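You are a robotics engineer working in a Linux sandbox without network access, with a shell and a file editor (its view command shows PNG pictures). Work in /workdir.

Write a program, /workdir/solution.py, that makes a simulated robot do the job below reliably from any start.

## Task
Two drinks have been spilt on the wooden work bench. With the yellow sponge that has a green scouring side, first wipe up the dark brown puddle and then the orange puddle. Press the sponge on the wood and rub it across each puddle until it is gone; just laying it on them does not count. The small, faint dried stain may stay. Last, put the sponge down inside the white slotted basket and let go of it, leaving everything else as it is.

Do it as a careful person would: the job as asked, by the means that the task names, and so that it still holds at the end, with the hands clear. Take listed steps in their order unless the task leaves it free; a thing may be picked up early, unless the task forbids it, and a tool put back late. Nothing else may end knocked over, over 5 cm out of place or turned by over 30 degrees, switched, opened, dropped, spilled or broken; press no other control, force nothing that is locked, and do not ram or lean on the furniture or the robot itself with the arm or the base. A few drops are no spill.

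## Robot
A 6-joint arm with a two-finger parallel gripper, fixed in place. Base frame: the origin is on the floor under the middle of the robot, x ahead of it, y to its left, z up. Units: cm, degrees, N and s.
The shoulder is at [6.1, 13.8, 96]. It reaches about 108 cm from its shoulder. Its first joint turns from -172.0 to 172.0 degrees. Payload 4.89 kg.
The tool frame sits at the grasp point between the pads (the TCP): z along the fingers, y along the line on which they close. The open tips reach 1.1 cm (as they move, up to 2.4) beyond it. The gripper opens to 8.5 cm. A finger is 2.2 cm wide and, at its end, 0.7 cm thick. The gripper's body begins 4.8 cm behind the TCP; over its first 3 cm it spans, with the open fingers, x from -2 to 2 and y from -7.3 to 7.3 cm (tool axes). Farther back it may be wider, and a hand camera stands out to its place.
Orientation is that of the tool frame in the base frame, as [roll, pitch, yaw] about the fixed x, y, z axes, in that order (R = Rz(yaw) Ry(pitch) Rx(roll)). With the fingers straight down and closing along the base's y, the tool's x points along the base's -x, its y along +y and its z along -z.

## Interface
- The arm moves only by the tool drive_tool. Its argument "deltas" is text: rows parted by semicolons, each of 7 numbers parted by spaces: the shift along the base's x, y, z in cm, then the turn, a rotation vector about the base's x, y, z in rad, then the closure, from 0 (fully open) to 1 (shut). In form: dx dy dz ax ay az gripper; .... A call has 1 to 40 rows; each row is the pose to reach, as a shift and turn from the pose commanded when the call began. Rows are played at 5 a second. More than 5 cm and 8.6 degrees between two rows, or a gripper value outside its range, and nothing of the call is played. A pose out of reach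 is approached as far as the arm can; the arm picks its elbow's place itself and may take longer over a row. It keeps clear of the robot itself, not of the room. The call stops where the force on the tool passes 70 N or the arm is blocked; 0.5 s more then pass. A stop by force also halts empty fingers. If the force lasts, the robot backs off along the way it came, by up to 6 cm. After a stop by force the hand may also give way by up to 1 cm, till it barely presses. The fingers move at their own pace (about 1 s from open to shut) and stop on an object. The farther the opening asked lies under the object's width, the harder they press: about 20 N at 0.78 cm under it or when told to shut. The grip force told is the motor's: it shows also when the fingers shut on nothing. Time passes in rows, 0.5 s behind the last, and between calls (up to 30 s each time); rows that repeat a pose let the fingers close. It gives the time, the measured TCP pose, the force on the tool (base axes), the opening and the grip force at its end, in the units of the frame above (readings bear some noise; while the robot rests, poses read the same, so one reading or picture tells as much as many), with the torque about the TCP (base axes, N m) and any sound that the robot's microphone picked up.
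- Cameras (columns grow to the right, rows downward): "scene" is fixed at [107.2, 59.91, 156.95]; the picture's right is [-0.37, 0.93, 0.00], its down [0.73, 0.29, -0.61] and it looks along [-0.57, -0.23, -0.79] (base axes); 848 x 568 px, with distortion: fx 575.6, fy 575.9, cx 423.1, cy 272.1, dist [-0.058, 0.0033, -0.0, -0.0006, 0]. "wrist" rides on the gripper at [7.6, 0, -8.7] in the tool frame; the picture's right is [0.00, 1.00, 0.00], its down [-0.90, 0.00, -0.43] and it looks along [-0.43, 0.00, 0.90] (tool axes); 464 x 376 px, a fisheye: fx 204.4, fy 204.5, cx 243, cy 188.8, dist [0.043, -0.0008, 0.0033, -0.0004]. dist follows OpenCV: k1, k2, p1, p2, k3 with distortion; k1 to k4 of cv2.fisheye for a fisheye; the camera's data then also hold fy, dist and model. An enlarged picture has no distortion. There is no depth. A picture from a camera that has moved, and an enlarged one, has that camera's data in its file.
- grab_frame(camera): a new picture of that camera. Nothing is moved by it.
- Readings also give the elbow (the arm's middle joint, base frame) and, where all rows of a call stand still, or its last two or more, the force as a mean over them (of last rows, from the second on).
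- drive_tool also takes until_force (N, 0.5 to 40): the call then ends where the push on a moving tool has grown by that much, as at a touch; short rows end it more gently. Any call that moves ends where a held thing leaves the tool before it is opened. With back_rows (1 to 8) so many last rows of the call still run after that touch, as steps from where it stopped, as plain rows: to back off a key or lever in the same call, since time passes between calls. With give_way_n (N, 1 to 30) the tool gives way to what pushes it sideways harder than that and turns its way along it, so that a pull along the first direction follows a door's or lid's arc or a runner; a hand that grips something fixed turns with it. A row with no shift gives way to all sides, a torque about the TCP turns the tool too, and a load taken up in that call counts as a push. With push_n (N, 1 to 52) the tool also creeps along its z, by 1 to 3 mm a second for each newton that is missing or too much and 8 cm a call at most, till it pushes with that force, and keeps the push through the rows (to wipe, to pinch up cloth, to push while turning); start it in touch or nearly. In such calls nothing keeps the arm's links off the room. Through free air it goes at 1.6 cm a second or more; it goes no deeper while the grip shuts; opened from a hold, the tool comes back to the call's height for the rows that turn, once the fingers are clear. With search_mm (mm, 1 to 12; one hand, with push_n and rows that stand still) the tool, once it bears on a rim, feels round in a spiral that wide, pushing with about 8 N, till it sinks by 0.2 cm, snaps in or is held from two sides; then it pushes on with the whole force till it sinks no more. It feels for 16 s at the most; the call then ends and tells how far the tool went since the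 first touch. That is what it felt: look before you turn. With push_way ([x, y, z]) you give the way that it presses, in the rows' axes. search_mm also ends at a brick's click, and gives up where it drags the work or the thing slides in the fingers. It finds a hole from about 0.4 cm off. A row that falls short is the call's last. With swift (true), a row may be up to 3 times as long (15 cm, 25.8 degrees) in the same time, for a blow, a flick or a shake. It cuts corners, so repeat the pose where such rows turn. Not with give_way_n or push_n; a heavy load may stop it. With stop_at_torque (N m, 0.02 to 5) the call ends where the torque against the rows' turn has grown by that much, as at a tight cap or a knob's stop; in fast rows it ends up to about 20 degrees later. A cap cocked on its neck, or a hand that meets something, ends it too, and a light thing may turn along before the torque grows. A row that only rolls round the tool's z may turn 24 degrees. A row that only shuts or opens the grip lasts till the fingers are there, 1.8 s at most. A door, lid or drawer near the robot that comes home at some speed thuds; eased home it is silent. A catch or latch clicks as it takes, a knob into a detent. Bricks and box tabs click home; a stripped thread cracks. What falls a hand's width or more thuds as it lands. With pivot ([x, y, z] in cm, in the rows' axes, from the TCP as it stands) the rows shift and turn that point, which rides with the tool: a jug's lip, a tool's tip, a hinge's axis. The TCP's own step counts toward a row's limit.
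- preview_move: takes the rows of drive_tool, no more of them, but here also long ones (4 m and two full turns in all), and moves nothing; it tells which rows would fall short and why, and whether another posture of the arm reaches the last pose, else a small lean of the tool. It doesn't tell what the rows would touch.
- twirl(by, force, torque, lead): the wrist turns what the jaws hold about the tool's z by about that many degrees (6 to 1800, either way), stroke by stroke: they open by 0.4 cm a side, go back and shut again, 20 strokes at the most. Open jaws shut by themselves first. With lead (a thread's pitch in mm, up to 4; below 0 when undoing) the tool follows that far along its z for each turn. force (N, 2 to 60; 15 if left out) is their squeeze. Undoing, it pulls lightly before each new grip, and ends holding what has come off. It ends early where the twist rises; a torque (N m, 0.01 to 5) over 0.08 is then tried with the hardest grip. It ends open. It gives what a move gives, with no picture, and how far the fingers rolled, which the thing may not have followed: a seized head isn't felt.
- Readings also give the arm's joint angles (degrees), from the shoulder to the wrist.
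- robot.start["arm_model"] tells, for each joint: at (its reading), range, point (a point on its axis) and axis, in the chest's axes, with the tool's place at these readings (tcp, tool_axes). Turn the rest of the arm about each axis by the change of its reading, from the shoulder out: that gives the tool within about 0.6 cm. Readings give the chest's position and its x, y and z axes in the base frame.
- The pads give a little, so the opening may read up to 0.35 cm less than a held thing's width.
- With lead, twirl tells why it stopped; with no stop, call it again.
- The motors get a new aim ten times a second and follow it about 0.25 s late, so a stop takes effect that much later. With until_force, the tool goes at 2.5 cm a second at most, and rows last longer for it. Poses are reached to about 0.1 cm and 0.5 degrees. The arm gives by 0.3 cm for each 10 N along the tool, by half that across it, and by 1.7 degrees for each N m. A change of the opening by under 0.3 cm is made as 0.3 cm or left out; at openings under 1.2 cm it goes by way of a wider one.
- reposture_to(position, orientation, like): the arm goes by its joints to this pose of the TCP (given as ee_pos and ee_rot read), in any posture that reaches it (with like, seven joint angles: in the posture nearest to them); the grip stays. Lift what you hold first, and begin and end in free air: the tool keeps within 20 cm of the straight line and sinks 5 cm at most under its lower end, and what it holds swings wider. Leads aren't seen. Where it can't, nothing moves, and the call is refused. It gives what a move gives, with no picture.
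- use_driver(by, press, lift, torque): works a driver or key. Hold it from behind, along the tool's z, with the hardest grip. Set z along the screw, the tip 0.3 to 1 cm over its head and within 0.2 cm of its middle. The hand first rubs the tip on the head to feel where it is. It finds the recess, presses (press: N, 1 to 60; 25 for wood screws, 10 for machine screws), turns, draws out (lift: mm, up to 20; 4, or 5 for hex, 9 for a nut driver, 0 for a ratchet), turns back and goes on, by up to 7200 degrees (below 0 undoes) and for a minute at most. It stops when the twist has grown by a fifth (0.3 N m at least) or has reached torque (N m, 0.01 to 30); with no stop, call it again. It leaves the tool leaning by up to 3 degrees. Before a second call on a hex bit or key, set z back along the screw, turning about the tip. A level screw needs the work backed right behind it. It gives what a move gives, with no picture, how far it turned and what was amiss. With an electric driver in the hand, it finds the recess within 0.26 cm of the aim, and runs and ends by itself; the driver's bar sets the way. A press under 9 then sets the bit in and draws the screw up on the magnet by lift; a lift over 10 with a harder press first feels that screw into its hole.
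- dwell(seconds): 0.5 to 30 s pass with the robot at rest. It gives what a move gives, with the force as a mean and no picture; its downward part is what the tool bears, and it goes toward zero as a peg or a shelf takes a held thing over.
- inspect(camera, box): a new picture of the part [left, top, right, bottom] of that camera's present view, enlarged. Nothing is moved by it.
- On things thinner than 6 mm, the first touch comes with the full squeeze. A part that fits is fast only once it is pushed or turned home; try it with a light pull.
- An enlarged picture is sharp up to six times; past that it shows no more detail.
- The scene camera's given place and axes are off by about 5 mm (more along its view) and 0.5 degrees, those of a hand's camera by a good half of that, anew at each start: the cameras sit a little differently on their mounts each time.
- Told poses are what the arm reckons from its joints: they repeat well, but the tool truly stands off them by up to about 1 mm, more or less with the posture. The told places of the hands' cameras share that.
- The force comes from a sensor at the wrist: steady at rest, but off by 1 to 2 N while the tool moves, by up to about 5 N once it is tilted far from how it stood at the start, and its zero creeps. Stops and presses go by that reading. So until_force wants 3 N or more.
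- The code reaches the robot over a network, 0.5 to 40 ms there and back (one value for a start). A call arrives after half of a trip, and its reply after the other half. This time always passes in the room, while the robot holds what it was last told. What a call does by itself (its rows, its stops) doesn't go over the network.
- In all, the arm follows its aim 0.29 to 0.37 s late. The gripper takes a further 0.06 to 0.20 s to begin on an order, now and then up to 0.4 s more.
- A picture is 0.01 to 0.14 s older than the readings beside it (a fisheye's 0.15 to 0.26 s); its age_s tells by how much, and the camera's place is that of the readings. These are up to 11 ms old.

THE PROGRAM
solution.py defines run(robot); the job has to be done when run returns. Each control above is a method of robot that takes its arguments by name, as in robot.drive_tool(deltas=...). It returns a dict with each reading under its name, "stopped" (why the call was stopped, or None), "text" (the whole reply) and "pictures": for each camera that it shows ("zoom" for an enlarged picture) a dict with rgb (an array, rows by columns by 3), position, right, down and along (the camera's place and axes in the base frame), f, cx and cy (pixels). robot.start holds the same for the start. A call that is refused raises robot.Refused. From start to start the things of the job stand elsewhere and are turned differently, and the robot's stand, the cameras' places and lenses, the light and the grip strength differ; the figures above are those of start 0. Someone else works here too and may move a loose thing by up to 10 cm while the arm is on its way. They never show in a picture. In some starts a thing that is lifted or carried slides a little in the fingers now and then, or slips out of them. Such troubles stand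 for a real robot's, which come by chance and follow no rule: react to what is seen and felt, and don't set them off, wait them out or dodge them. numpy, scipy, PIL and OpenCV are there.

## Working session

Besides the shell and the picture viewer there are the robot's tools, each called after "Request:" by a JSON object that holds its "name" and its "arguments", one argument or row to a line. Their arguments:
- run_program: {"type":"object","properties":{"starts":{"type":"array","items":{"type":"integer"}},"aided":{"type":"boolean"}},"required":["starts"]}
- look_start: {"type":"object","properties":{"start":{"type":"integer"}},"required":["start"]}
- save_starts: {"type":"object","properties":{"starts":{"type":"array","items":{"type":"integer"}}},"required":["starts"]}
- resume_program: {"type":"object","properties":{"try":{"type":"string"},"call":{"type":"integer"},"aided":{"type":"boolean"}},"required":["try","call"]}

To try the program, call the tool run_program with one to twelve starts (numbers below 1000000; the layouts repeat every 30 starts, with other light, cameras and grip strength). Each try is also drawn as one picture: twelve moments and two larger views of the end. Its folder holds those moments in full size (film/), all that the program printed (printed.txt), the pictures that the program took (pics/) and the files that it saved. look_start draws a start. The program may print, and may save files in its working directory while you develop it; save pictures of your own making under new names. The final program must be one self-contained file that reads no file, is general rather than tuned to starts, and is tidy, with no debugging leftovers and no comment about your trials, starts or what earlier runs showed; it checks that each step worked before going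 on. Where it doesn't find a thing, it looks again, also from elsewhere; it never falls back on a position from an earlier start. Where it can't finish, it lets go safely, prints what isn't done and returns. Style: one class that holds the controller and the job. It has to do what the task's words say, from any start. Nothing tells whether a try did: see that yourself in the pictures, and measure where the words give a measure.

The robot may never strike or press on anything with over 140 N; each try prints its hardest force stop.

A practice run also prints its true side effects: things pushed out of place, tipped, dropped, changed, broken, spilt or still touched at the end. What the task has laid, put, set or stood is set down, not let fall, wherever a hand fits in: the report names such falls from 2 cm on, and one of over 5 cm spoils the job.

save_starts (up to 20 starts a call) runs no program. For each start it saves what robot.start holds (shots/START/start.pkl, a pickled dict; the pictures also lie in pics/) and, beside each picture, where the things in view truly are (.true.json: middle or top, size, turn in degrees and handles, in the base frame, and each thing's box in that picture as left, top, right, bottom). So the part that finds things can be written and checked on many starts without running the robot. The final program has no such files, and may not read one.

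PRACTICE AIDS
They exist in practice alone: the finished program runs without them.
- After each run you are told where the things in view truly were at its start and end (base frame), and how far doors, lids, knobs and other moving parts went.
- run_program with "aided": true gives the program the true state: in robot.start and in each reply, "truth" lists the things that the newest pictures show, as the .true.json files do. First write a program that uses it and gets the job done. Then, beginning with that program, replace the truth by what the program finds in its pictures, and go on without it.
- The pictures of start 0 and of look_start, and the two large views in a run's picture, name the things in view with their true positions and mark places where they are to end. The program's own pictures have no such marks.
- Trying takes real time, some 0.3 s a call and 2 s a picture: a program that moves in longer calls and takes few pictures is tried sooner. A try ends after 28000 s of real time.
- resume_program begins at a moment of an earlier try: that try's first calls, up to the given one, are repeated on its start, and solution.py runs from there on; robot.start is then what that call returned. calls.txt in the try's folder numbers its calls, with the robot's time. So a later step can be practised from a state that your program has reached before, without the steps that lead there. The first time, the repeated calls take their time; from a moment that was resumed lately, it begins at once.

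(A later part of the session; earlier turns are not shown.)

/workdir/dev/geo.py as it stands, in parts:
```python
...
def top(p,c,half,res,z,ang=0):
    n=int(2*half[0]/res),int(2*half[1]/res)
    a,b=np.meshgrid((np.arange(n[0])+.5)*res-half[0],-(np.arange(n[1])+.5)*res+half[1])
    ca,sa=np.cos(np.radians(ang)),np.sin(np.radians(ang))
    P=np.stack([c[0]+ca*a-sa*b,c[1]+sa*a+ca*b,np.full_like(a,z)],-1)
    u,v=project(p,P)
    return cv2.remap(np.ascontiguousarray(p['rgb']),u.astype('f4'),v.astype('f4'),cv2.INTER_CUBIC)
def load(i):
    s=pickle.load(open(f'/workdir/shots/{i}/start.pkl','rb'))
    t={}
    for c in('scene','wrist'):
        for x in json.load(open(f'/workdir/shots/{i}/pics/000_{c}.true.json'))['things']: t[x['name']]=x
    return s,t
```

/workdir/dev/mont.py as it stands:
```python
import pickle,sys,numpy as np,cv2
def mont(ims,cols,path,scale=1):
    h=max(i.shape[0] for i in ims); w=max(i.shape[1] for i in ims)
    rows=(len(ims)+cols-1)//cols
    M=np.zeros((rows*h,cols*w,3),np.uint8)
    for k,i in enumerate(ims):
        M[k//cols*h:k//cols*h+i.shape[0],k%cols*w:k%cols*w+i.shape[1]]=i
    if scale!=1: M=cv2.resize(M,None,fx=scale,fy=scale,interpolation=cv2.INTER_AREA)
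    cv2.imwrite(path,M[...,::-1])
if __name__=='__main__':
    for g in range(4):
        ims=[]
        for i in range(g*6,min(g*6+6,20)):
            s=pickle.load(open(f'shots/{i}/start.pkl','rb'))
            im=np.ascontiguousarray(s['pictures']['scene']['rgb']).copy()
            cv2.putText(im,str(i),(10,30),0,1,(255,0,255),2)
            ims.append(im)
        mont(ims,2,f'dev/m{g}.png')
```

```bash
cd /workdir; cat > dev/base.py <<'E'
import numpy as np, cv2, pickle
from scipy.spatial.transform import Rotation as Rot
def tool(yaw, lean=0, roll=0):
    # yaw: direction of -x_tool (away from camera); lean>0: fingers point along yaw
    return Rot.from_euler('z',yaw,degrees=True)*Rot.from_euler('y',180-lean,degrees=True)*Rot.from_euler('x',roll,degrees=True)
class B:
    def __init__(s,robot):
        s.r=robot; s.n=0; s.g=0; s.take(robot.start)
    def take(s,o):
        s.o=o; s.p=np.array(o['ee_pos'],float); s.R=Rot.from_euler('xyz',o['ee_rot'],degrees=True)
        return o
    def log(s,tag):
        o=s.o
        print(tag,'t',o['clock'],'p',o['ee_pos'],o['ee_rot'],'F',o['wrist_force'],'T',o['torque'],'w',o['grip_width'],o['gripper_force'],'J',o['joint angles'],o['stopped'])
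        for t in o.get('truth',{}).get('things',[]) if isinstance(o.get('truth'),dict) else o.get('truth',[]):
            if t['name']=='sponge': print('     ',t)
    def path(s,pts,R=None,step=4,g=None,**kw):
        if g is not None: s.g=g
        rv=((R or s.R)*s.R.inv()).as_rotvec()
        rows=[];a=s.p
        for b in pts:
            b=np.array(b,float)
            n=int(max(1,np.ceil(np.linalg.norm(b-a)/step),np.ceil(np.linalg.norm(rv)/.13) if len(pts)==1 else 1))
            rows+=[a+(b-a)*(k+1)/n-s.p for k in range(n)]; a=b
        N=len(rows)
        txt=';'.join(' '.join('%.4f'%x for x in [*d,*(rv*(k+1)/N),s.g]) for k,d in enumerate(rows))
        return s.take(s.r.drive_tool(deltas=txt,**kw))
    def go(s,p,R=None,**kw): return s.path([p],R,**kw)
    def grip(s,w):
        s.g=float(np.clip(1-w/8.5,0,1)); return s.take(s.r.drive_tool(deltas='0 0 0 0 0 0 %.3f'%s.g))
    def shot(s,tag,cams=('scene','wrist')):
        for c in cams:
            o=s.r.grab_frame(camera=c)
            pickle.dump(o,open('%s_%s.pkl'%(tag,c),'wb'))
    def zoom(s,tag,P,half=70):
        c=s.r.start['pictures']['scene']; d=np.array(P)-c['position']
        u=c['cx']+c['f']*(d@c['right'])/(d@c['along']); v=c['cy']+c['f']*(d@c['down'])/(d@c['along'])
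        o=s.r.inspect(camera='scene',box=[int(max(0,u-half*1.4)),int(max(0,v-half)),int(min(848,u+half*1.4)),int(min(568,v+half))])
        pickle.dump(o,open('%s_zoom.pkl'%tag,'wb'))
    def truth(s,name):
        t=s.r.start['truth']; t=t['things'] if isinstance(t,dict) else t
        return [x for x in t if x['name']==name][0]
E
cat dev/base.py > solution.py; cat >> solution.py <<'E'
def run(robot):
    b=B(robot); print(robot.start['truth'])
    sp=b.truth('sponge'); bk=b.truth('white basket')
    co=np.array(sp['corners'])[:,:2]; L=max([co[1]-co[0],co[2]-co[1]],key=np.linalg.norm)
    yaw=(np.degrees(np.arctan2(L[1],L[0]))-45+90)%180-90+45
    c=np.array(sp['centre']); a=np.radians(bk['yaw']); u=np.array([np.cos(a),np.sin(a),0]); v=np.array([-u[1],u[0],0])
    brown=np.array(bk['top'])+23.7*u-.7*v; orange=brown+27.5*u
    b.go([*(brown+13*u)[:2],105],tool(bk['yaw']+90,0)); b.log('view'); print(b.o['text']); print(list(b.o), list(b.o['pictures']))
    b.shot('a')
    b.go([c[0],c[1],90],tool(yaw)); b.log('above'); b.shot('b')
    b.go([c[0],c[1],79.3],step=2); b.log('down'); b.zoom('c',c)
    for w in (6.5,5.5,4.5,3.8):
        b.grip(w); b.log('grip %s'%w)
    b.zoom('d',c); b.shot('d')
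    b.go([c[0],c[1],84],step=2); b.log('lift'); b.zoom('e',c+[0,0,4]); b.shot('e')
    s=brown+9*u
    b.go([s[0],s[1],84],tool(bk['yaw']+180)); b.log('over')
    b.go([s[0],s[1],78],step=.5,until_force=4); b.log('touch'); print(b.o['text'])
    b.take(robot.dwell(seconds=.5)); b.log('dwell')
    b.zoom('f',s); b.shot('f')
    z=b.p[2]
    e=brown-3*u
    b.path([[e[0],e[1],z]],step=1.5,push_n=6); b.log('wipe'); print(b.o['text']); b.zoom('g',e)
    b.go([s[0],s[1],b.p[2]],step=1.5,push_n=6); b.log('wipe'); b.zoom('h',brown)
    b.go(b.p+[0,0,5]); b.log('up')
    b.go(b.p+[0,0,8]); b.log('up'); b.shot('i'); b.zoom('i',brown)
E
```

```text
(no output)
```

Request:
{"name": "run_program", "arguments": {
  "starts": [4],
  "aided": true
}}

```text
start 4: the program ran to its end; ended at 30 s after 34 calls; force stops 0; side effects: sponge is still touched; picture: runs/002_start4/film.png
truly, at the start (base frame, cm): sponge middle [68.0, 61.4, 77.6]; white basket top [43.0, 69.0, 76.3], turned -42.0 degrees
truly, at the end (base frame, cm): sponge middle [66.8, 46.6, 89.6]; white basket top [43.0, 69.0, 76.3], turned -42.0 degrees; recipe card middle [83.0, 54.0, 76.1], turned -41.0 degrees; recipe card middle [89.0, 62.2, 76.1], turned -48.0 degrees; new paperback middle [95.9, 43.1, 78.2], turned -52.0 degrees; paperback book middle [95.8, 42.8, 76.8], turned -39.0 degrees; slotted basket middle [43.0, 69.0, 80.5], turned -45.0 degrees; rubber stamp middle [101.0, 58.0, 79.9], turned -45.0 degrees
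: [0.03, -0.12, -0.01]
grip_width: 4.0
gripper_force: 7.2
joint angles: [27.4, 48.4, 0.0, 72.3, 120.6, 90.0, -110.4]
elbow: [33.87, 15.3, 124.2]
joints allow a turn about the tool's z of: [280.0, -60.0]
chest position: [-0.01, 0.0, 95.99]
chest axes: [[1.0, 0.0, 0.0001], [0.0, 1.0, 0.0001], [-0.0001, -0.0001, 1.0]]
stopped in row 11: the force on the tool changed by as much as was asked; the commanded pose now lies on the row's line, as far along as the tool got
dwell t 22.6 p [66.85, 46.63, 80.0] [179.9, 0.0, -42.2] F [-0.7, -0.4, 1.5] T [0.06, -0.1, -0.01] w 4.0 7.1 J [27.4, 48.4, 0.0, 72.3, 120.6, 90.0, -110.4] None
      {'name': 'sponge', 'centre': [66.9, 46.6, 77.7], 'corners': [[72.2, 46.0, 76.5], [65.7, 51.8, 76.5], [61.6, 47.1, 76.5], [68.0, 41.4, 76.5]], 'top_z': 79.4}
wipe t 25.0 p [57.96, 54.5, 79.65] [180.0, -0.2, -42.2] F [2.3, -2.2, 4.0] T [0.06, -0.03, 0.0] w 4.0 7.5 J [36.2, 47.0, 0.0, 75.7, 122.7, 90.2, -101.6] None
      {'name': 'sponge', 'centre': [58.1, 54.3, 77.6], 'corners': [[63.4, 53.8, 76.5], [56.9, 59.5, 78.9], [52.9, 55.0, 78.9], [59.3, 49.1, 76.5]], 'top_z': 79.3}
clock: 25.0
ee_pos: [57.96, 54.5, 79.65]
ee_rot: [180.0, -0.2, -42.2]
wrist_force: [2.3, -2.2, 4.0]
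torque: [0.06, -0.03, 0.0]
grip_width: 4.0
gripper_force: 7.5
joint angles: [36.2, 47.0, 0.0, 75.7, 122.7, 90.2, -101.6]
elbow: [30.68, 18.91, 125.0]
joints allow a turn about the tool's z of: [270.0, -70.0]
chest position: [0.0, 0.0, 95.99]
chest axes: [[1.0, 0.0001, 0.0], [-0.0001, 1.0, 0.0001], [0.0, -0.0001, 1.0]]
wipe t 27.4 p [66.65, 46.87, 79.44] [-179.9, 0.2, -42.1] F [-3.1, 2.3, 5.4] T [0.03, -0.01, -0.01] w 4.03 8.5 J [27.6, 48.8, 0.0, 72.5, 121.2, 89.8, -110.3] None
      {'name': 'sponge', 'centre': [66.5, 47.0, 77.6], 'corners': [[71.7, 46.3, 78.8], [65.3, 52.2, 76.4], [61.2, 47.6, 76.4], [67.7, 41.8, 78.8]], 'top_z': 79.3}
up t 28.5 p [66.77, 46.67, 84.15] [-180.0, 0.0, -42.2] F [-1.2, -0.8, -1.4] T [0.1, -0.17, 0.0] w 3.97 6.0 J [27.5, 45.5, 0.0, 70.8, 116.4, 90.0, -110.4] None
      {'name': 'sponge', 'centre': [66.8, 46.7, 81.6], 'corners': [[72.1, 46.2, 80.5], [65.7, 51.9, 80.4], [61.5, 47.1, 80.4], [67.9, 41.4, 80.4]], 'top_z': 83.6}
up t 29.7 p [66.74, 46.68, 92.14] [-180.0, 0.0, -42.2] F [0.0, -0.8, -0.7] T [0.1, -0.01, 0.01] w 3.97 6.3 J [27.5, 41.2, 0.0, 66.0, 107.2, 90.0, -110.4] None
      {'name': 'sponge', 'centre': [66.8, 46.6, 89.6], 'corners': [[72.1, 46.2, 88.4], [65.7, 51.9, 88.3], [61.5, 47.1, 88.3], [67.8, 41.4, 88.4]], 'top_z': 91.5}
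```

```bash
cd /workdir; ls -R runs/002_start4 | head -100; cut -c1-330 runs/002_start4/printed.txt | head -70; cat runs/002_start4/calls.txt | cut -c1-150
```

```text
runs/002_start4:
a_scene.pkl
a_wrist.pkl
b_scene.pkl
b_wrist.pkl
c_zoom.pkl
calls.txt
d_scene.pkl
d_wrist.pkl
d_zoom.pkl
e_scene.pkl
e_wrist.pkl
e_zoom.pkl
f_scene.pkl
f_wrist.pkl
f_zoom.pkl
film
film.png
g_zoom.pkl
h_zoom.pkl
i_scene.pkl
i_wrist.pkl
i_zoom.pkl
pics
printed.txt
solution.py

runs/002_start4/film:
00_0s.png
01_4s.png
02_6s.png
03_12s.png
04_13s.png
05_16s.png
06_16s.png
07_22s.png
08_23s.png
09_29s.png
10_30s.png
11_30s.png

runs/002_start4/pics:
000_scene.json
000_scene.png
000_wrist.json
000_wrist.png
002_scene.json
002_scene.png
003_wrist.json
003_wrist.png
005_scene.json
005_scene.png
006_wrist.json
006_wrist.png
008_zoom.json
008_zoom.png
014_zoom.json
014_zoom.png
015_scene.json
015_scene.png
016_wrist.json
016_wrist.png
018_zoom.json
018_zoom.png
019_scene.json
019_scene.png
020_wrist.json
020_wrist.png
025_zoom.json
025_zoom.png
026_scene.json
026_scene.png
027_wrist.json
027_wrist.png
029_zoom.json
029_zoom.png
031_zoom.json
031_zoom.png
035_scene.json
035_scene.png
036_wrist.json
036_wrist.png
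037_zoom.json
037_zoom.png
[{'name': 'sponge', 'centre': [68.0, 61.4, 77.6], 'corners': [[73.3, 62.4, 78.9], [69.1, 66.7, 76.3], [62.7, 60.4, 76.3], [66.9, 56.1, 77.7]], 'top_z': 79.2}, {'name': 'white basket', 'top': [43.0, 69.0, 76.3], 'size': [19.0, 12.0], 'yaw': -42.0}]
view t 3.5 p [69.85, 43.92, 104.97] [179.9, -0.3, -132.0] F [0.3, -0.9, -0.3] T [0.14, 0.03, 0.0] w 8.51 0.0 J [24.6, 39.9, 0.0, 49.2, 88.8, 90.0, -23.4] None
      {'name': 'sponge', 'centre': [68.0, 61.4, 77.6], 'corners': [[73.3, 62.4, 78.9], [69.1, 66.7, 76.3], [62.7, 60.4, 76.3], [66.9, 56.1, 77.7]], 'top_z': 79.2}
clock: 3.5
ee_pos: [69.85, 43.92, 104.97]
ee_rot: [179.9, -0.3, -132.0]
wrist_force: [0.3, -0.9, -0.3]
torque: [0.14, 0.03, 0.0]
grip_width: 8.51
gripper_force: 0.0
joint angles: [24.6, 39.9, 0.0, 49.2, 88.8, 90.0, -23.4]
elbow: [30.5, 11.99, 128.61]
joints allow a turn about the tool's z of: [190.0, -150.0]
chest position: [0.0, 0.01, 95.99]
chest axes: [[1.0, -0.0001, 0.0], [0.0001, 1.0, 0.0], [0.0, 0.0, 1.0]]
['stopped', 'text', 'clock', 'ee_pos', 'ee_rot', 'wrist_force', 'torque', 'grip_width', 'gripper_force', 'joint angles', 'elbow', "joints allow a turn about the tool's z of", 'chest position', 'chest axes', 'truth', 'pictures'] []
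above t 5.5 p [67.91, 61.4, 90.06] [-179.9, 0.4, -135.4] F [0.1, -1.1, 0.1] T [0.17, 0.0, -0.01] w 8.51 0.2 J [35.9, 60.3, 0.0, 33.9, 94.6, 90.1, -8.7] None
      {'name': 'sponge', 'centre': [68.0, 61.4, 77.6], 'corners': [[73.3, 62.4, 78.9], [69.1, 66.7, 76.3], [62.7, 60.4, 76.3], [66.9, 56.1, 77.7]], 'top_z': 79.2}
down t 7.5 p [68.02, 61.39, 79.25] [-180.0, 0.4, -135.4] F [-0.4, -0.2, 0.0] T [0.02, -0.07, 0.0] w 8.51 0.1 J [35.9, 64.5, 0.0, 41.5, 106.5, 90.0, -8.7] None
      {'name': 'sponge', 'centre': [68.0, 61.4, 77.6], 'corners': [[73.3, 62.4, 78.9], [69.1, 66.7, 76.3], [62.7, 60.4, 76.3], [66.9, 56.1, 77.7]], 'top_z': 79.2}
grip 6.5 t 8.9 p [68.02, 61.4, 79.26] [-180.0, 0.5, -135.4] F [-0.2, 0.0, 0.3] T [0.02, -0.01, 0.02] w 6.53 0.1 J [35.9, 64.5, 0.0, 41.6, 106.6, 90.0, -8.7] None
      {'name': 'sponge', 'centre': [68.0, 61.4, 77.6], 'corners': [[73.3, 62.4, 78.9], [69.1, 66.7, 76.3], [62.7, 60.4, 76.3], [66.9, 56.1, 78.9]], 'top_z': 79.2}
grip 5.5 t 10.2 p [68.02, 61.4, 79.37] [-180.0, 0.5, -135.4] F [-0.4, -0.8, 1.6] T [0.14, -0.06, 0.01] w 5.68 4.7 J [35.9, 64.5, 0.0, 41.5, 106.5, 89.9, -8.7] None
      {'name': 'sponge', 'centre': [68.0, 61.4, 77.6], 'corners': [[73.3, 62.4, 76.3], [69.1, 66.7, 76.3], [62.7, 60.4, 76.3], [67.0, 56.1, 76.3]], 'top_z': 79.2}
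grip 4.5 t 11.5 p [68.04, 61.41, 79.46] [-180.0, 0.5, -135.4] F [0.3, -0.7, 3.8] T [0.1, 0.07, 0.01] w 4.64 6.8 J [35.9, 64.4, 0.0, 41.5, 106.5, 89.9, -8.7] None
      {'name': 'sponge', 'centre': [68.0, 61.4, 77.6], 'corners': [[73.3, 62.3, 76.3], [69.0, 66.7, 76.3], [62.7, 60.5, 76.3], [67.0, 56.1, 76.3]], 'top_z': 79.2}
grip 3.8 t 13.4 p [68.07, 61.44, 79.47] [-179.8, 0.2, -135.4] F [-0.9, -1.0, 5.9] T [0.14, -0.09, 0.0] w 4.0 9.1 J [35.9, 64.7, 0.0, 40.8, 105.8, 90.2, -8.6] None
      {'name': 'sponge', 'centre': [68.1, 61.4, 77.6], 'corners': [[73.3, 62.3, 76.3], [69.0, 66.6, 76.3], [62.8, 60.6, 76.3], [67.1, 56.2, 76.3]], 'top_z': 79.2}
lift t 15.5 p [67.99, 61.35, 83.81] [-179.8, 0.3, -135.4] F [0.4, 0.0, -0.4] T [0.0, 0.05, 0.01] w 3.97 6.5 J [35.9, 62.3, 0.0, 39.1, 101.8, 90.2, -8.6] None
      {'name': 'sponge', 'centre': [68.0, 61.3, 81.3], 'corners': [[73.3, 62.0, 80.1], [68.8, 66.6, 80.0], [62.7, 60.6, 80.0], [67.2, 56.1, 80.1]], 'top_z': 83.2}
over t 18.9 p [66.87, 46.61, 83.97] [180.0, 0.0, -42.1] F [-0.3, -0.6, -0.7] T [0.08, -0.04, 0.01] w 3.97 6.3 J [27.4, 45.7, 0.0, 70.8, 116.5, 90.0, -110.6] None
      {'name': 'sponge', 'centre': [66.9, 46.6, 81.4], 'corners': [[72.2, 46.1, 80.3], [65.9, 51.8, 80.2], [61.6, 47.0, 80.2], [68.0, 41.4, 80.2]], 'top_z': 83.4}
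touch t 21.6 p [66.85, 46.63, 79.98] [179.9, 0.0, -42.2] F [-0.9, -0.2, 1.3] T [0.03, -0.12, -0.01] w 4.0 7.2 J [27.4, 48.4, 0.0, 72.3, 120.6, 90.0, -110.4] stopped in row 11: the force on the tool changed by as much as was asked; the commanded pose now lies on the row's line, as far along as the tool got
      {'name': 'sponge', 'centre': [66.9, 46.6, 77.7], 'corners': [[72.2, 46.0, 76.5], [65.7, 51.8, 76.5], [61.6, 47.1, 76.5], [68.0, 41.4, 76.5]], 'top_z': 79.4}
clock: 21.6
ee_pos: [66.85, 46.63, 79.98]
ee_rot: [179.9, 0.0, -42.2]
wrist_force: [-0.9, -0.2, 1.3]
torque: [0.03, -0.12, -0.01]
grip_width: 4.0
gripper_force: 7.2
joint angles: [27.4, 48.4, 0.0, 72.3, 120.6, 90.0, -110.4]
elbow: [33.87, 15.3, 124.2]
joints allow a turn about the tool's z of: [280.0, -60.0]
chest position: [-0.01, 0.0, 95.99]
chest axes: [[1.0, 0.0, 0.0001], [0.0, 1.0, 0.0001], [-0.0001, -0.0001, 1.0]]
stopped in row 11: the force on the tool changed by as much as was asked; the commanded pose now lies on the row's line, as far along as the tool got
dwell t 22.6 p [66.85, 46.63, 80.0] [179.9, 0.0, -42.2] F [-0.7, -0.4, 1.5] T [0.06, -0.1, -0.01] w 4.0 7.1 J [27.4, 48.4, 0.0, 72.3, 120.6, 90.0, -110.4] None
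      {'name': 'sponge', 'centre': [66.9, 46.6, 77.7], 'corners': [[72.2, 46.0, 76.5], [65.7, 51.8, 76.5], [61.6, 47.1, 76.5], [68.0, 41.4, 76.5]], 'top_z': 79.4}
wipe t 25.0 p [57.96, 54.5, 79.65] [180.0, -0.2, -42.2] F [2.3, -2.2, 4.0] T [0.06, -0.03, 0.0] w 4.0 7.5 J [36.2, 47.0, 0.0, 75.7, 122.7, 90.2, -101.6] None
      {'name': 'sponge', 'centre': [58.1, 54.3, 77.6], 'corners': [[63.4, 53.8, 76.5], [56.9, 59.5, 78.9], [52.9, 55.0, 78.9], [59.3, 49.1, 76.5]], 'top_z': 79.3}
clock: 25.0
ee_pos: [57.96, 54.5, 79.65]
ee_rot: [180.0, -0.2, -42.2]
wrist_force: [2.3, -2.2, 4.0]
torque: [0.06, -0.03, 0.0]
grip_width: 4.0
gripper_force: 7.5
joint angles: [36.2, 47.0, 0.0, 75.7, 122.7, 90.2, -101.6]
elbow: [30.68, 18.91, 125.0]
joints allow a turn about the tool's z of: [270.0, -70.0]
chest position: [0.0, 0.0, 95.99]
chest axes: [[1.0, 0.0001, 0.0], [-0.0001, 1.0, 0.0001], [0.0, -0.0001, 1.0]]
wipe t 27.4 p [66.65, 46.87, 79.44] [-179.9, 0.2, -42.1] F [-3.1, 2.3, 5.4] T [0.03, -0.01, -0.01] w 4.03 8.5 J [27.6, 48.8, 0.0, 72.5, 121.2, 89.8, -110.3] None
      {'name': 'sponge', 'centre': [66.5, 47.0, 77.6], 'corners': [[71.7, 46.3, 78.8], [65.3, 52.2, 76.4], [61.2, 47.6, 76.4], [67.7, 41.8, 78.8]], 'top_z': 79.3}
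up t 28.5 p [66.77, 46.67, 84.15] [-180.0, 0.0, -42.2] F [-1.2, -0.8, -1.4] T [0.1, -0.17, 0.0] w 3.97 6.0 J [27.5, 45.5, 0.0, 70.8, 116.4, 90.0, -110.4] None
      {'name': 'sponge', 'centre': [66.8, 46.7, 81.6], 'corners': [[72.1, 46.2, 80.5], [65.7, 51.9, 80.4], [61.5, 47.1, 80.4], [67.9, 41.4, 80.4]], 'top_z': 83.6}
up t 29.7 p [66.74, 46.68, 92.14] [-180.0, 0.0, -42.2] F [0.0, -0.8, -0.7] T [0.1, -0.01, 0.01] w 3.97 6.3 J [27.5, 41.2, 0.0, 66.0, 107.2, 90.0, -110.4] None
      {'name': 'sponge', 'centre': [66.8, 46.6, 89.6], 'corners': [[72.1, 46.2, 88.4], [65.7, 51.9, 88.3], [61.5, 47.1, 88.3], [67.8, 41.4, 88.4]], 'top_z': 91.5}
1 3.5 s drive_tool
2 3.6 s grab_frame
3 3.6 s grab_frame
4 5.5 s drive_tool
5 5.5 s grab_frame
6 5.6 s grab_frame
7 7.5 s drive_tool
8 7.5 s inspect
9 8.9 s drive_tool
10 10.2 s drive_tool
11 11.5 s drive_tool
12 13.4 s drive_tool
13 13.4 s inspect
14 13.4 s grab_frame
15 13.4 s grab_frame
16 15.5 s drive_tool
17 15.5 s inspect
18 15.5 s grab_frame
19 15.6 s grab_frame
20 18.9 s drive_tool
21 21.6 s drive_tool
22 22.6 s dwell
23 22.6 s inspect
24 22.7 s grab_frame
25 22.7 s grab_frame
26 25.0 s drive_tool
27 25.1 s inspect
28 27.4 s drive_tool
29 27.4 s inspect
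30 28.5 s drive_tool
31 29.7 s drive_tool
32 29.7 s grab_frame
33 29.7 s grab_frame
34 29.7 s inspect
```

View /workdir/runs/002_start4/film.png

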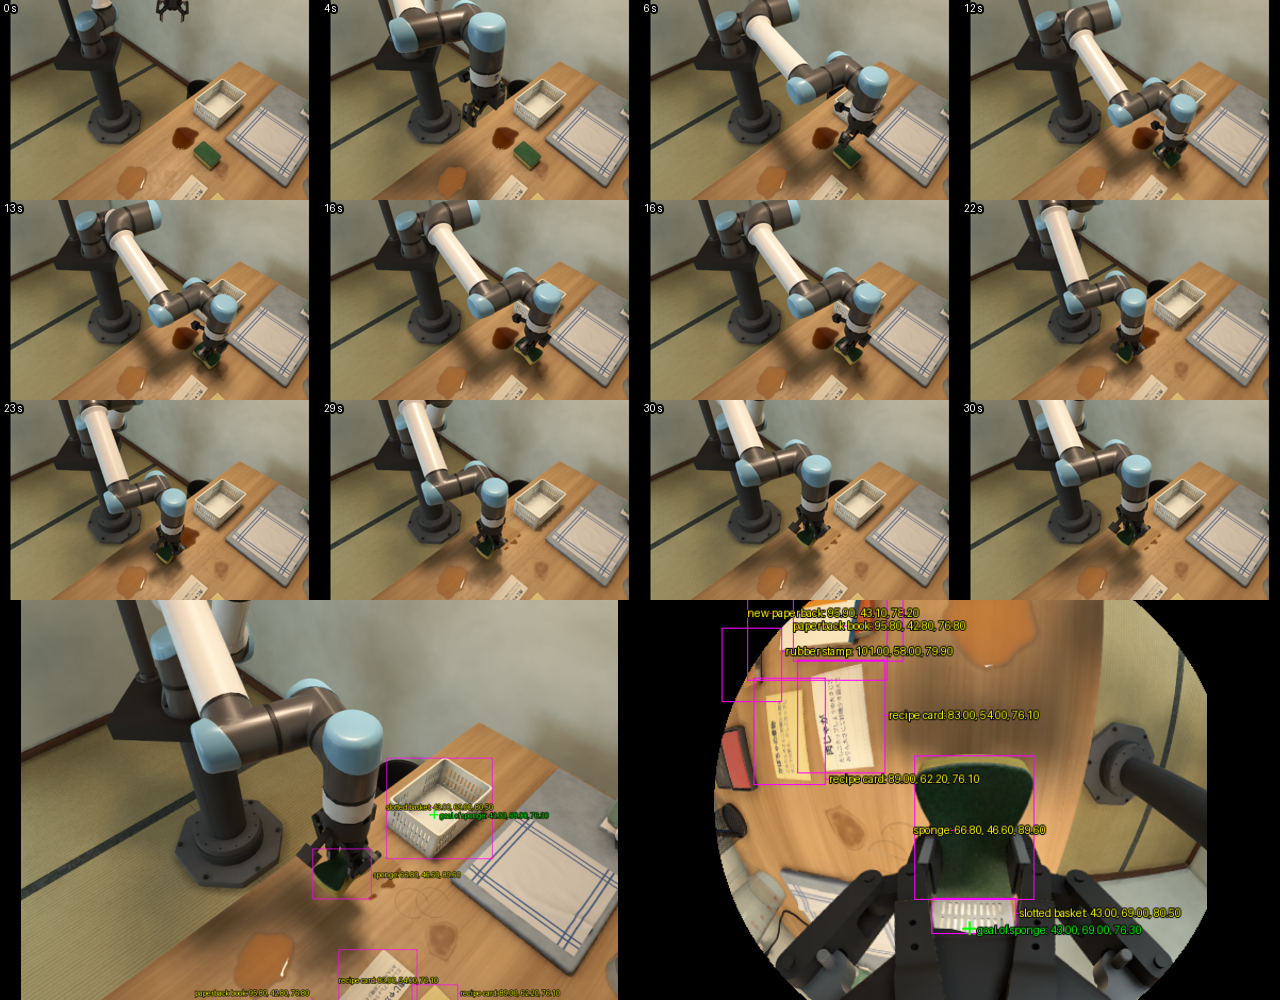

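```bash
cd /workdir; cat > dev/show.py <<'E'
import sys,glob,cv2,numpy as np
sys.path.insert(0,'/workdir/dev')
from mont import mont
out=sys.argv[1]; cols=int(sys.argv[2]); W=int(sys.argv[3]); ims=[]
for f in sys.argv[4:]:
    im=cv2.imread(f)[...,::-1]; k=W/im.shape[1]
    im=np.ascontiguousarray(cv2.resize(im,None,fx=k,fy=k,interpolation=cv2.INTER_AREA if k<1 else cv2.INTER_CUBIC))
    cv2.putText(im,f.split('/')[-1][:-4],(5,18),0,.55,(255,0,255),2); ims.append(im)
mont(ims,cols,out)
E
python3 dev/show.py dev/a.png 3 560 runs/002_start4/pics/*zoom.png;python3 dev/show.py dev/b.png 3 600 runs/002_start4/pics/0{03,06,16,20,27,36}_wrist.png; cat runs/002_start4/pics/037_zoom.json; file runs/002_start4/pics/037_zoom.png
```

```text
{"position": [108.0, 44.4, 154.15], "right": [-0.0482, 0.9988, 0.0], "down": [0.7377, 0.0356, -0.6742], "along": [-0.6735, -0.0325, -0.7385], "f": 2405.6, "cx": 138.7, "cy": -185.1, "age_s": 0.089}bash: file: command not found
```

View /workdir/dev/a.png

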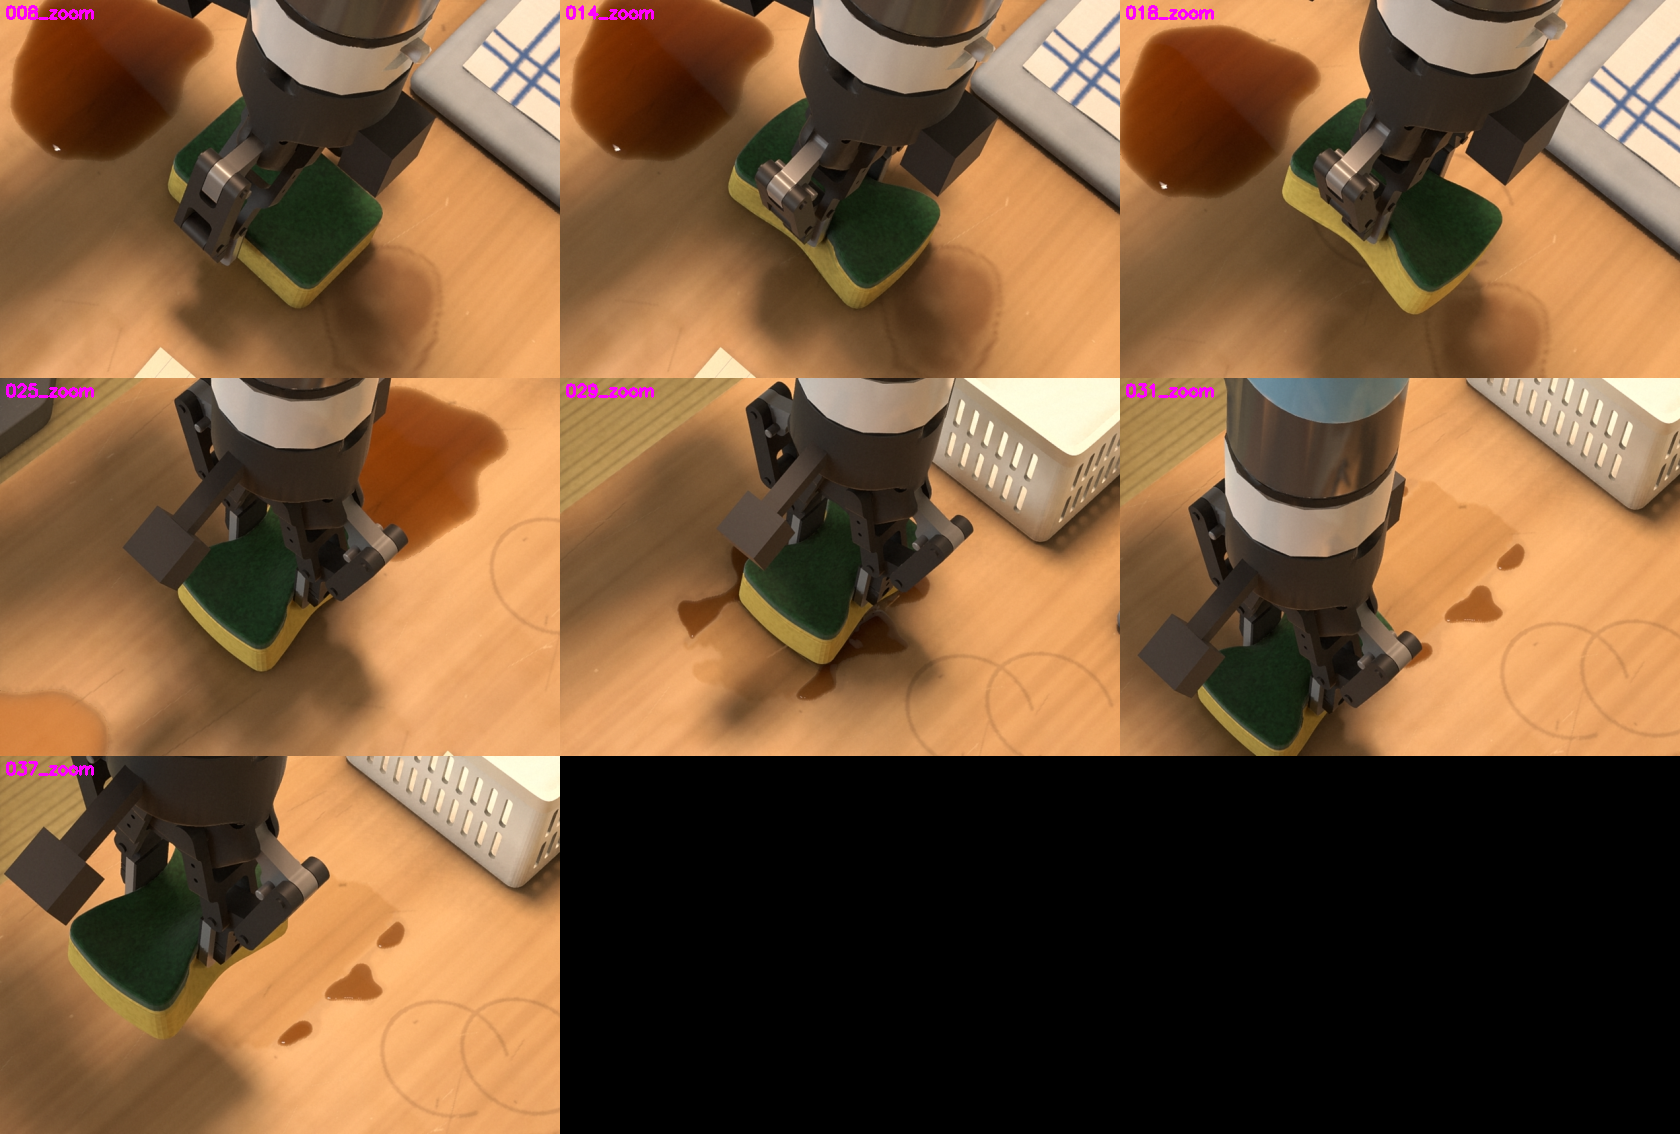

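View /workdir/dev/b.png

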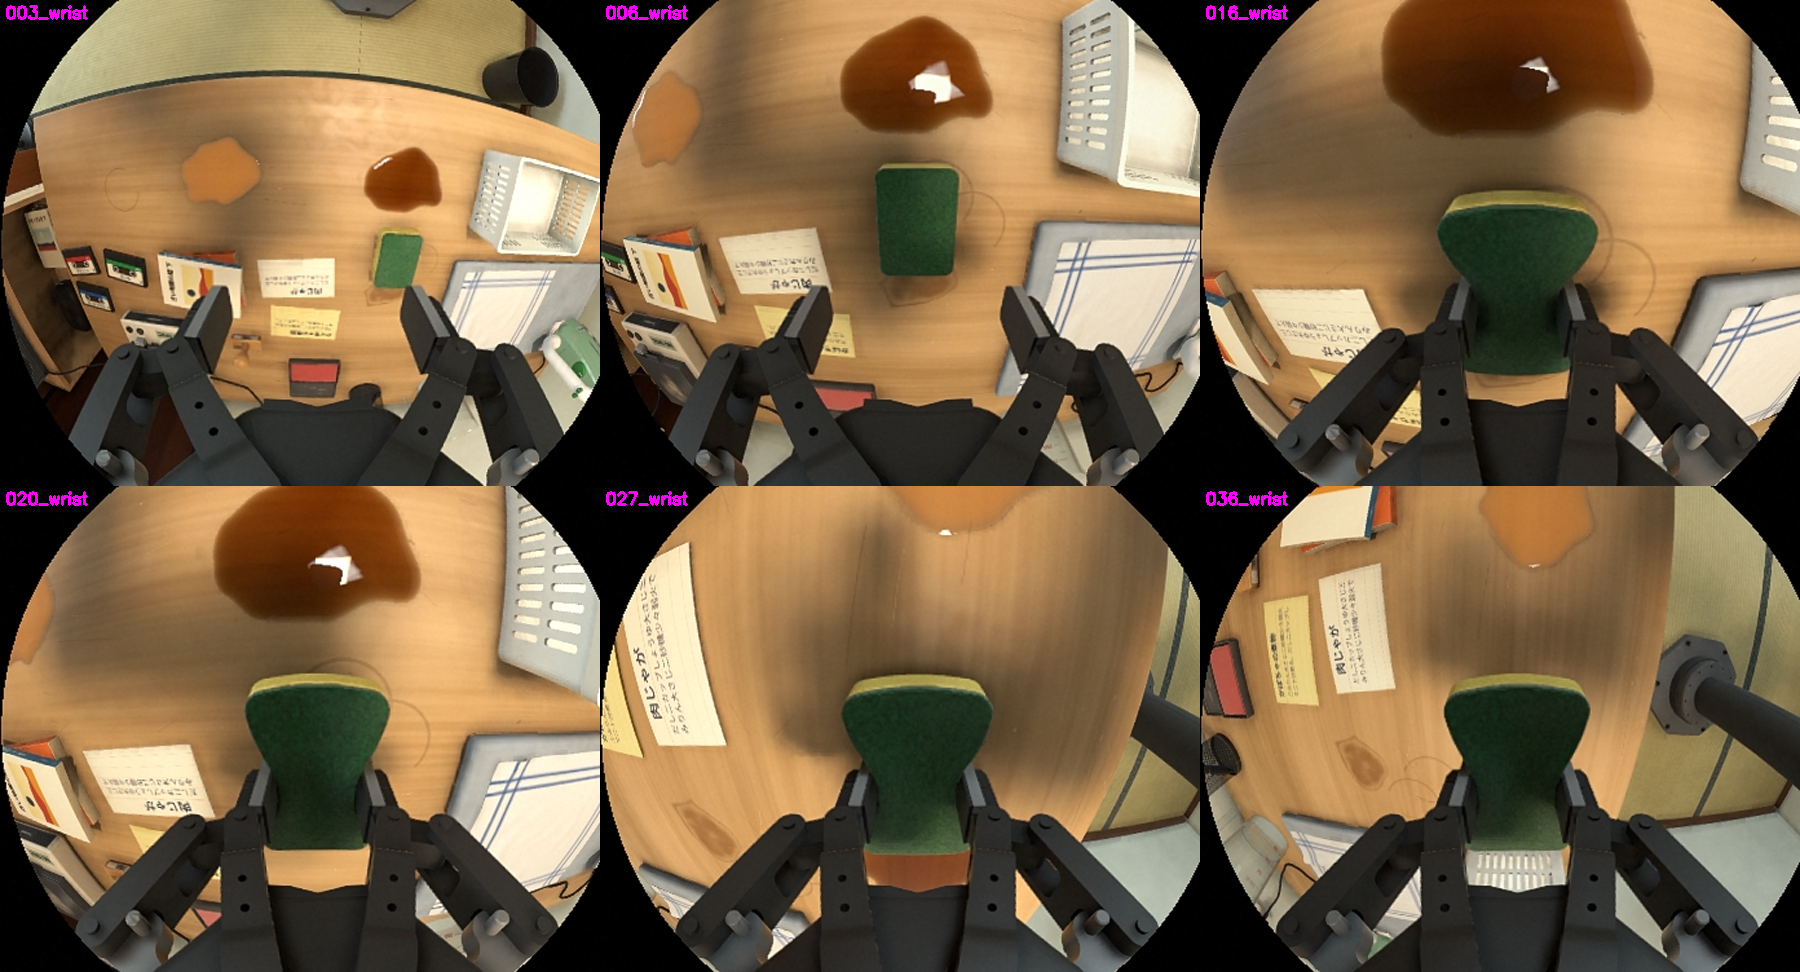

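```bash
cd /workdir; cat > dev/kin.py <<'E'
import numpy as np
from scipy.spatial.transform import Rotation as Rot
def tool(h,lean=0,roll=0):
    return Rot.from_euler('ZYX',[h,180-lean,roll],degrees=True)
def ik(p,R):
    M=R.as_matrix(); z=M[:,2]; W=np.array(p)-24.2*z-[6,0,96]
    q1=np.arctan2(W[1],W[0])-np.arcsin(13.2/np.hypot(*W[:2]))
    n=np.array([-np.sin(q1),np.cos(q1),0]); a=np.cross(z,n); a/=np.linalg.norm(a)
    d=np.linalg.norm(W-10*a-13.2*n)
    c=(d*d-42.5**2-39.2**2)/(2*42.5*39.2)
    return np.degrees(q1),np.degrees(np.arccos(c)) if c<=1 else -d+81.7,np.degrees(np.arctan2(-a@M[:,1],-a@M[:,0]))
if __name__=='__main__':
    print(ik([66.85,46.63,80],tool(137.8)),'27.4 72.3 -110.4')
    print(ik([68.02,61.39,79.25],tool(44.6)),'35.9 41.5 -8.7')
    print(tool(0,15).as_matrix().round(2))
    for z in (79,85,90,95,100,105):
        for lean in(0,15,25):
            r=60
            while ik([6+r,0,z],tool(0,lean))[1]>15: r+=.1
            print(z,lean,round(r,1),end=' | ')
        print()
E
python3 dev/kin.py
cat > dev/t3.py <<'E'
import sys; sys.path.insert(0,'dev')
from geo import *; from mont import mont
import pprint
ims=[];out={}
for i in range(20):
    s,t=load(i)
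    im=top(s['pictures']['scene'],(65,45),(45,45),.25,76,0)
    f=np.log(cv2.GaussianBlur(im.astype('f4'),(0,0),1)+4)
    a=f[...,0]-f[...,1]; b=f[...,1]-f[...,2]
    wood=(a>.17)&(a<.6)&(b>.25)&(b<.8)&(im[...,0]>90)
    w=np.median(f[wood],0)
    m=((a-(w[0]-w[1])>.25)&(b-(w[1]-w[2])>.2)&(f[...,1]<w[1]-.5)).astype('u1')
    n,lab,st,ce=cv2.connectedComponentsWithStats(m)
    k=1+np.argmax(st[1:,4]); c=(20+ce[k][0]*.25,90-ce[k][1]*.25)
    br=np.median(f[lab==k],0)
    print(i,'wood',np.exp(w).round(),(w[0]-w[1]).round(2),(w[1]-w[2]).round(2),'brown',np.exp(br).round(),(br[0]-br[1]).round(2),(br[1]-br[2]).round(2),np.round(c,1),np.sort(st[1:,4])[::-1][:3]/16)
    out[round(s['ee_pos'][0],2)]=[round(float(x),1) for x in c]
    ims.append(np.clip(np.dstack([b-(w[1]-w[2])]*3)*300+100,0,255).astype('u1'))
mont(ims,5,'dev/a.png')
open('dev/brown.txt','w').write('BROWN='+repr(out)+'\n')
E
python3 dev/t3.py
```

```text
(np.float64(27.548494433621773), np.float64(72.23124647873597), np.float64(110.25150556637823)) 27.4 72.3 -110.4
(np.float64(36.007380773098234), np.float64(40.6403696267854), np.float64(8.59261922690176)) 35.9 41.5 -8.7
[[-0.97  0.    0.26]
 [ 0.    1.    0.  ]
 [-0.26  0.   -0.97]]
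79 0 91.7 | 79 15 97.8 | 79 25 101.3 | 
85 0 90.9 | 85 15 97.3 | 85 25 101.0 | 
90 0 90.0 | 90 15 96.6 | 90 25 100.5 | 
95 0 88.6 | 95 15 95.5 | 95 25 99.6 | 
100 0 87.0 | 100 15 94.1 | 100 25 98.4 | 
105 0 85.0 | 105 15 92.3 | 105 25 96.8 | 
0 wood [199. 151.  98.] 0.27 0.43 brown [112.  51.   9.] 0.78 1.79 [67.3 46.9] [79.9375  0.125 ]
1 wood [174. 137.  91.] 0.24 0.41 brown [95. 49. 24.] 0.66 0.71 [60.7 59.8] [76.75]
2 wood [179. 134.  83.] 0.29 0.48 brown [107.  51.  19.] 0.74 0.96 [57.  61.2] [93.4375  3.1875]
3 wood [173. 126.  80.] 0.32 0.45 brown [102.  45.   8.] 0.81 1.79 [68.9 50.9] [95.6875  0.625   0.1875]
4 wood [177. 129.  79.] 0.32 0.49 brown [106.  45.  10.] 0.85 1.48 [60.1 52.8] [82.0625]
5 wood [167. 123.  79.] 0.3 0.44 brown [92. 39.  6.] 0.86 1.87 [62.  60.2] [79.4375  3.5625  0.8125]
6 wood [147. 112.  80.] 0.27 0.34 brown [82. 37.  7.] 0.79 1.62 [60.5 52.1] [79.4375]
7 wood [162. 120.  78.] 0.3 0.43 brown [89. 41. 13.] 0.78 1.14 [60.6 57. ] [81.375]
8 wood [168. 133.  91.] 0.24 0.38 brown [94. 42.  6.] 0.8 1.96 [70.5 44.8] [8.6875e+01 5.0000e-01 6.2500e-02]
9 wood [193. 150. 101.] 0.25 0.39 brown [104.  50.  20.] 0.74 0.91 [58.4 58.6] [84.4375]
10 wood [162. 130.  92.] 0.22 0.35 brown [86. 43. 18.] 0.69 0.89 [72.1 50.8] [83.25    2.6875]
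11 wood [196. 150.  98.] 0.27 0.42 brown [112.  55.  22.] 0.72 0.89 [64.5 57.1] [82.875   6.6875  0.75  ]
12 wood [151. 111.  68.] 0.31 0.48 brown [86. 39.  7.] 0.8 1.78 [67.4 48.3] [91.4375  3.5625  1.25  ]
13 wood [172. 131.  83.] 0.27 0.46 brown [96. 47. 16.] 0.73 1.06 [70.5 42.2] [78.4375  5.625   0.75  ]
14 wood [158. 131.  94.] 0.19 0.34 brown [91. 52. 25.] 0.56 0.74 [63.5 55.1] [85.75   0.875  0.875]
15 wood [164. 129.  92.] 0.24 0.34 brown [90. 41.  8.] 0.78 1.65 [65.3 45.2] [70.0625  0.3125  0.125 ]
16 wood [224. 172. 108.] 0.26 0.47 brown [122.  59.  25.] 0.71 0.86 [62.2 52.7] [81.625]
17 wood [178. 129.  79.] 0.32 0.48 brown [100.  47.  10.] 0.75 1.6 [55.1 57.6] [89.6875]
18 wood [197. 141.  89.] 0.33 0.46 brown [118.  45.   5.] 0.97 2.17 [71.1 44.8] [87.4375  1.1875  0.5   ]
19 wood [178. 136.  90.] 0.27 0.41 brown [94. 41.  8.] 0.84 1.63 [72.9 49.9] [83.4375]
```

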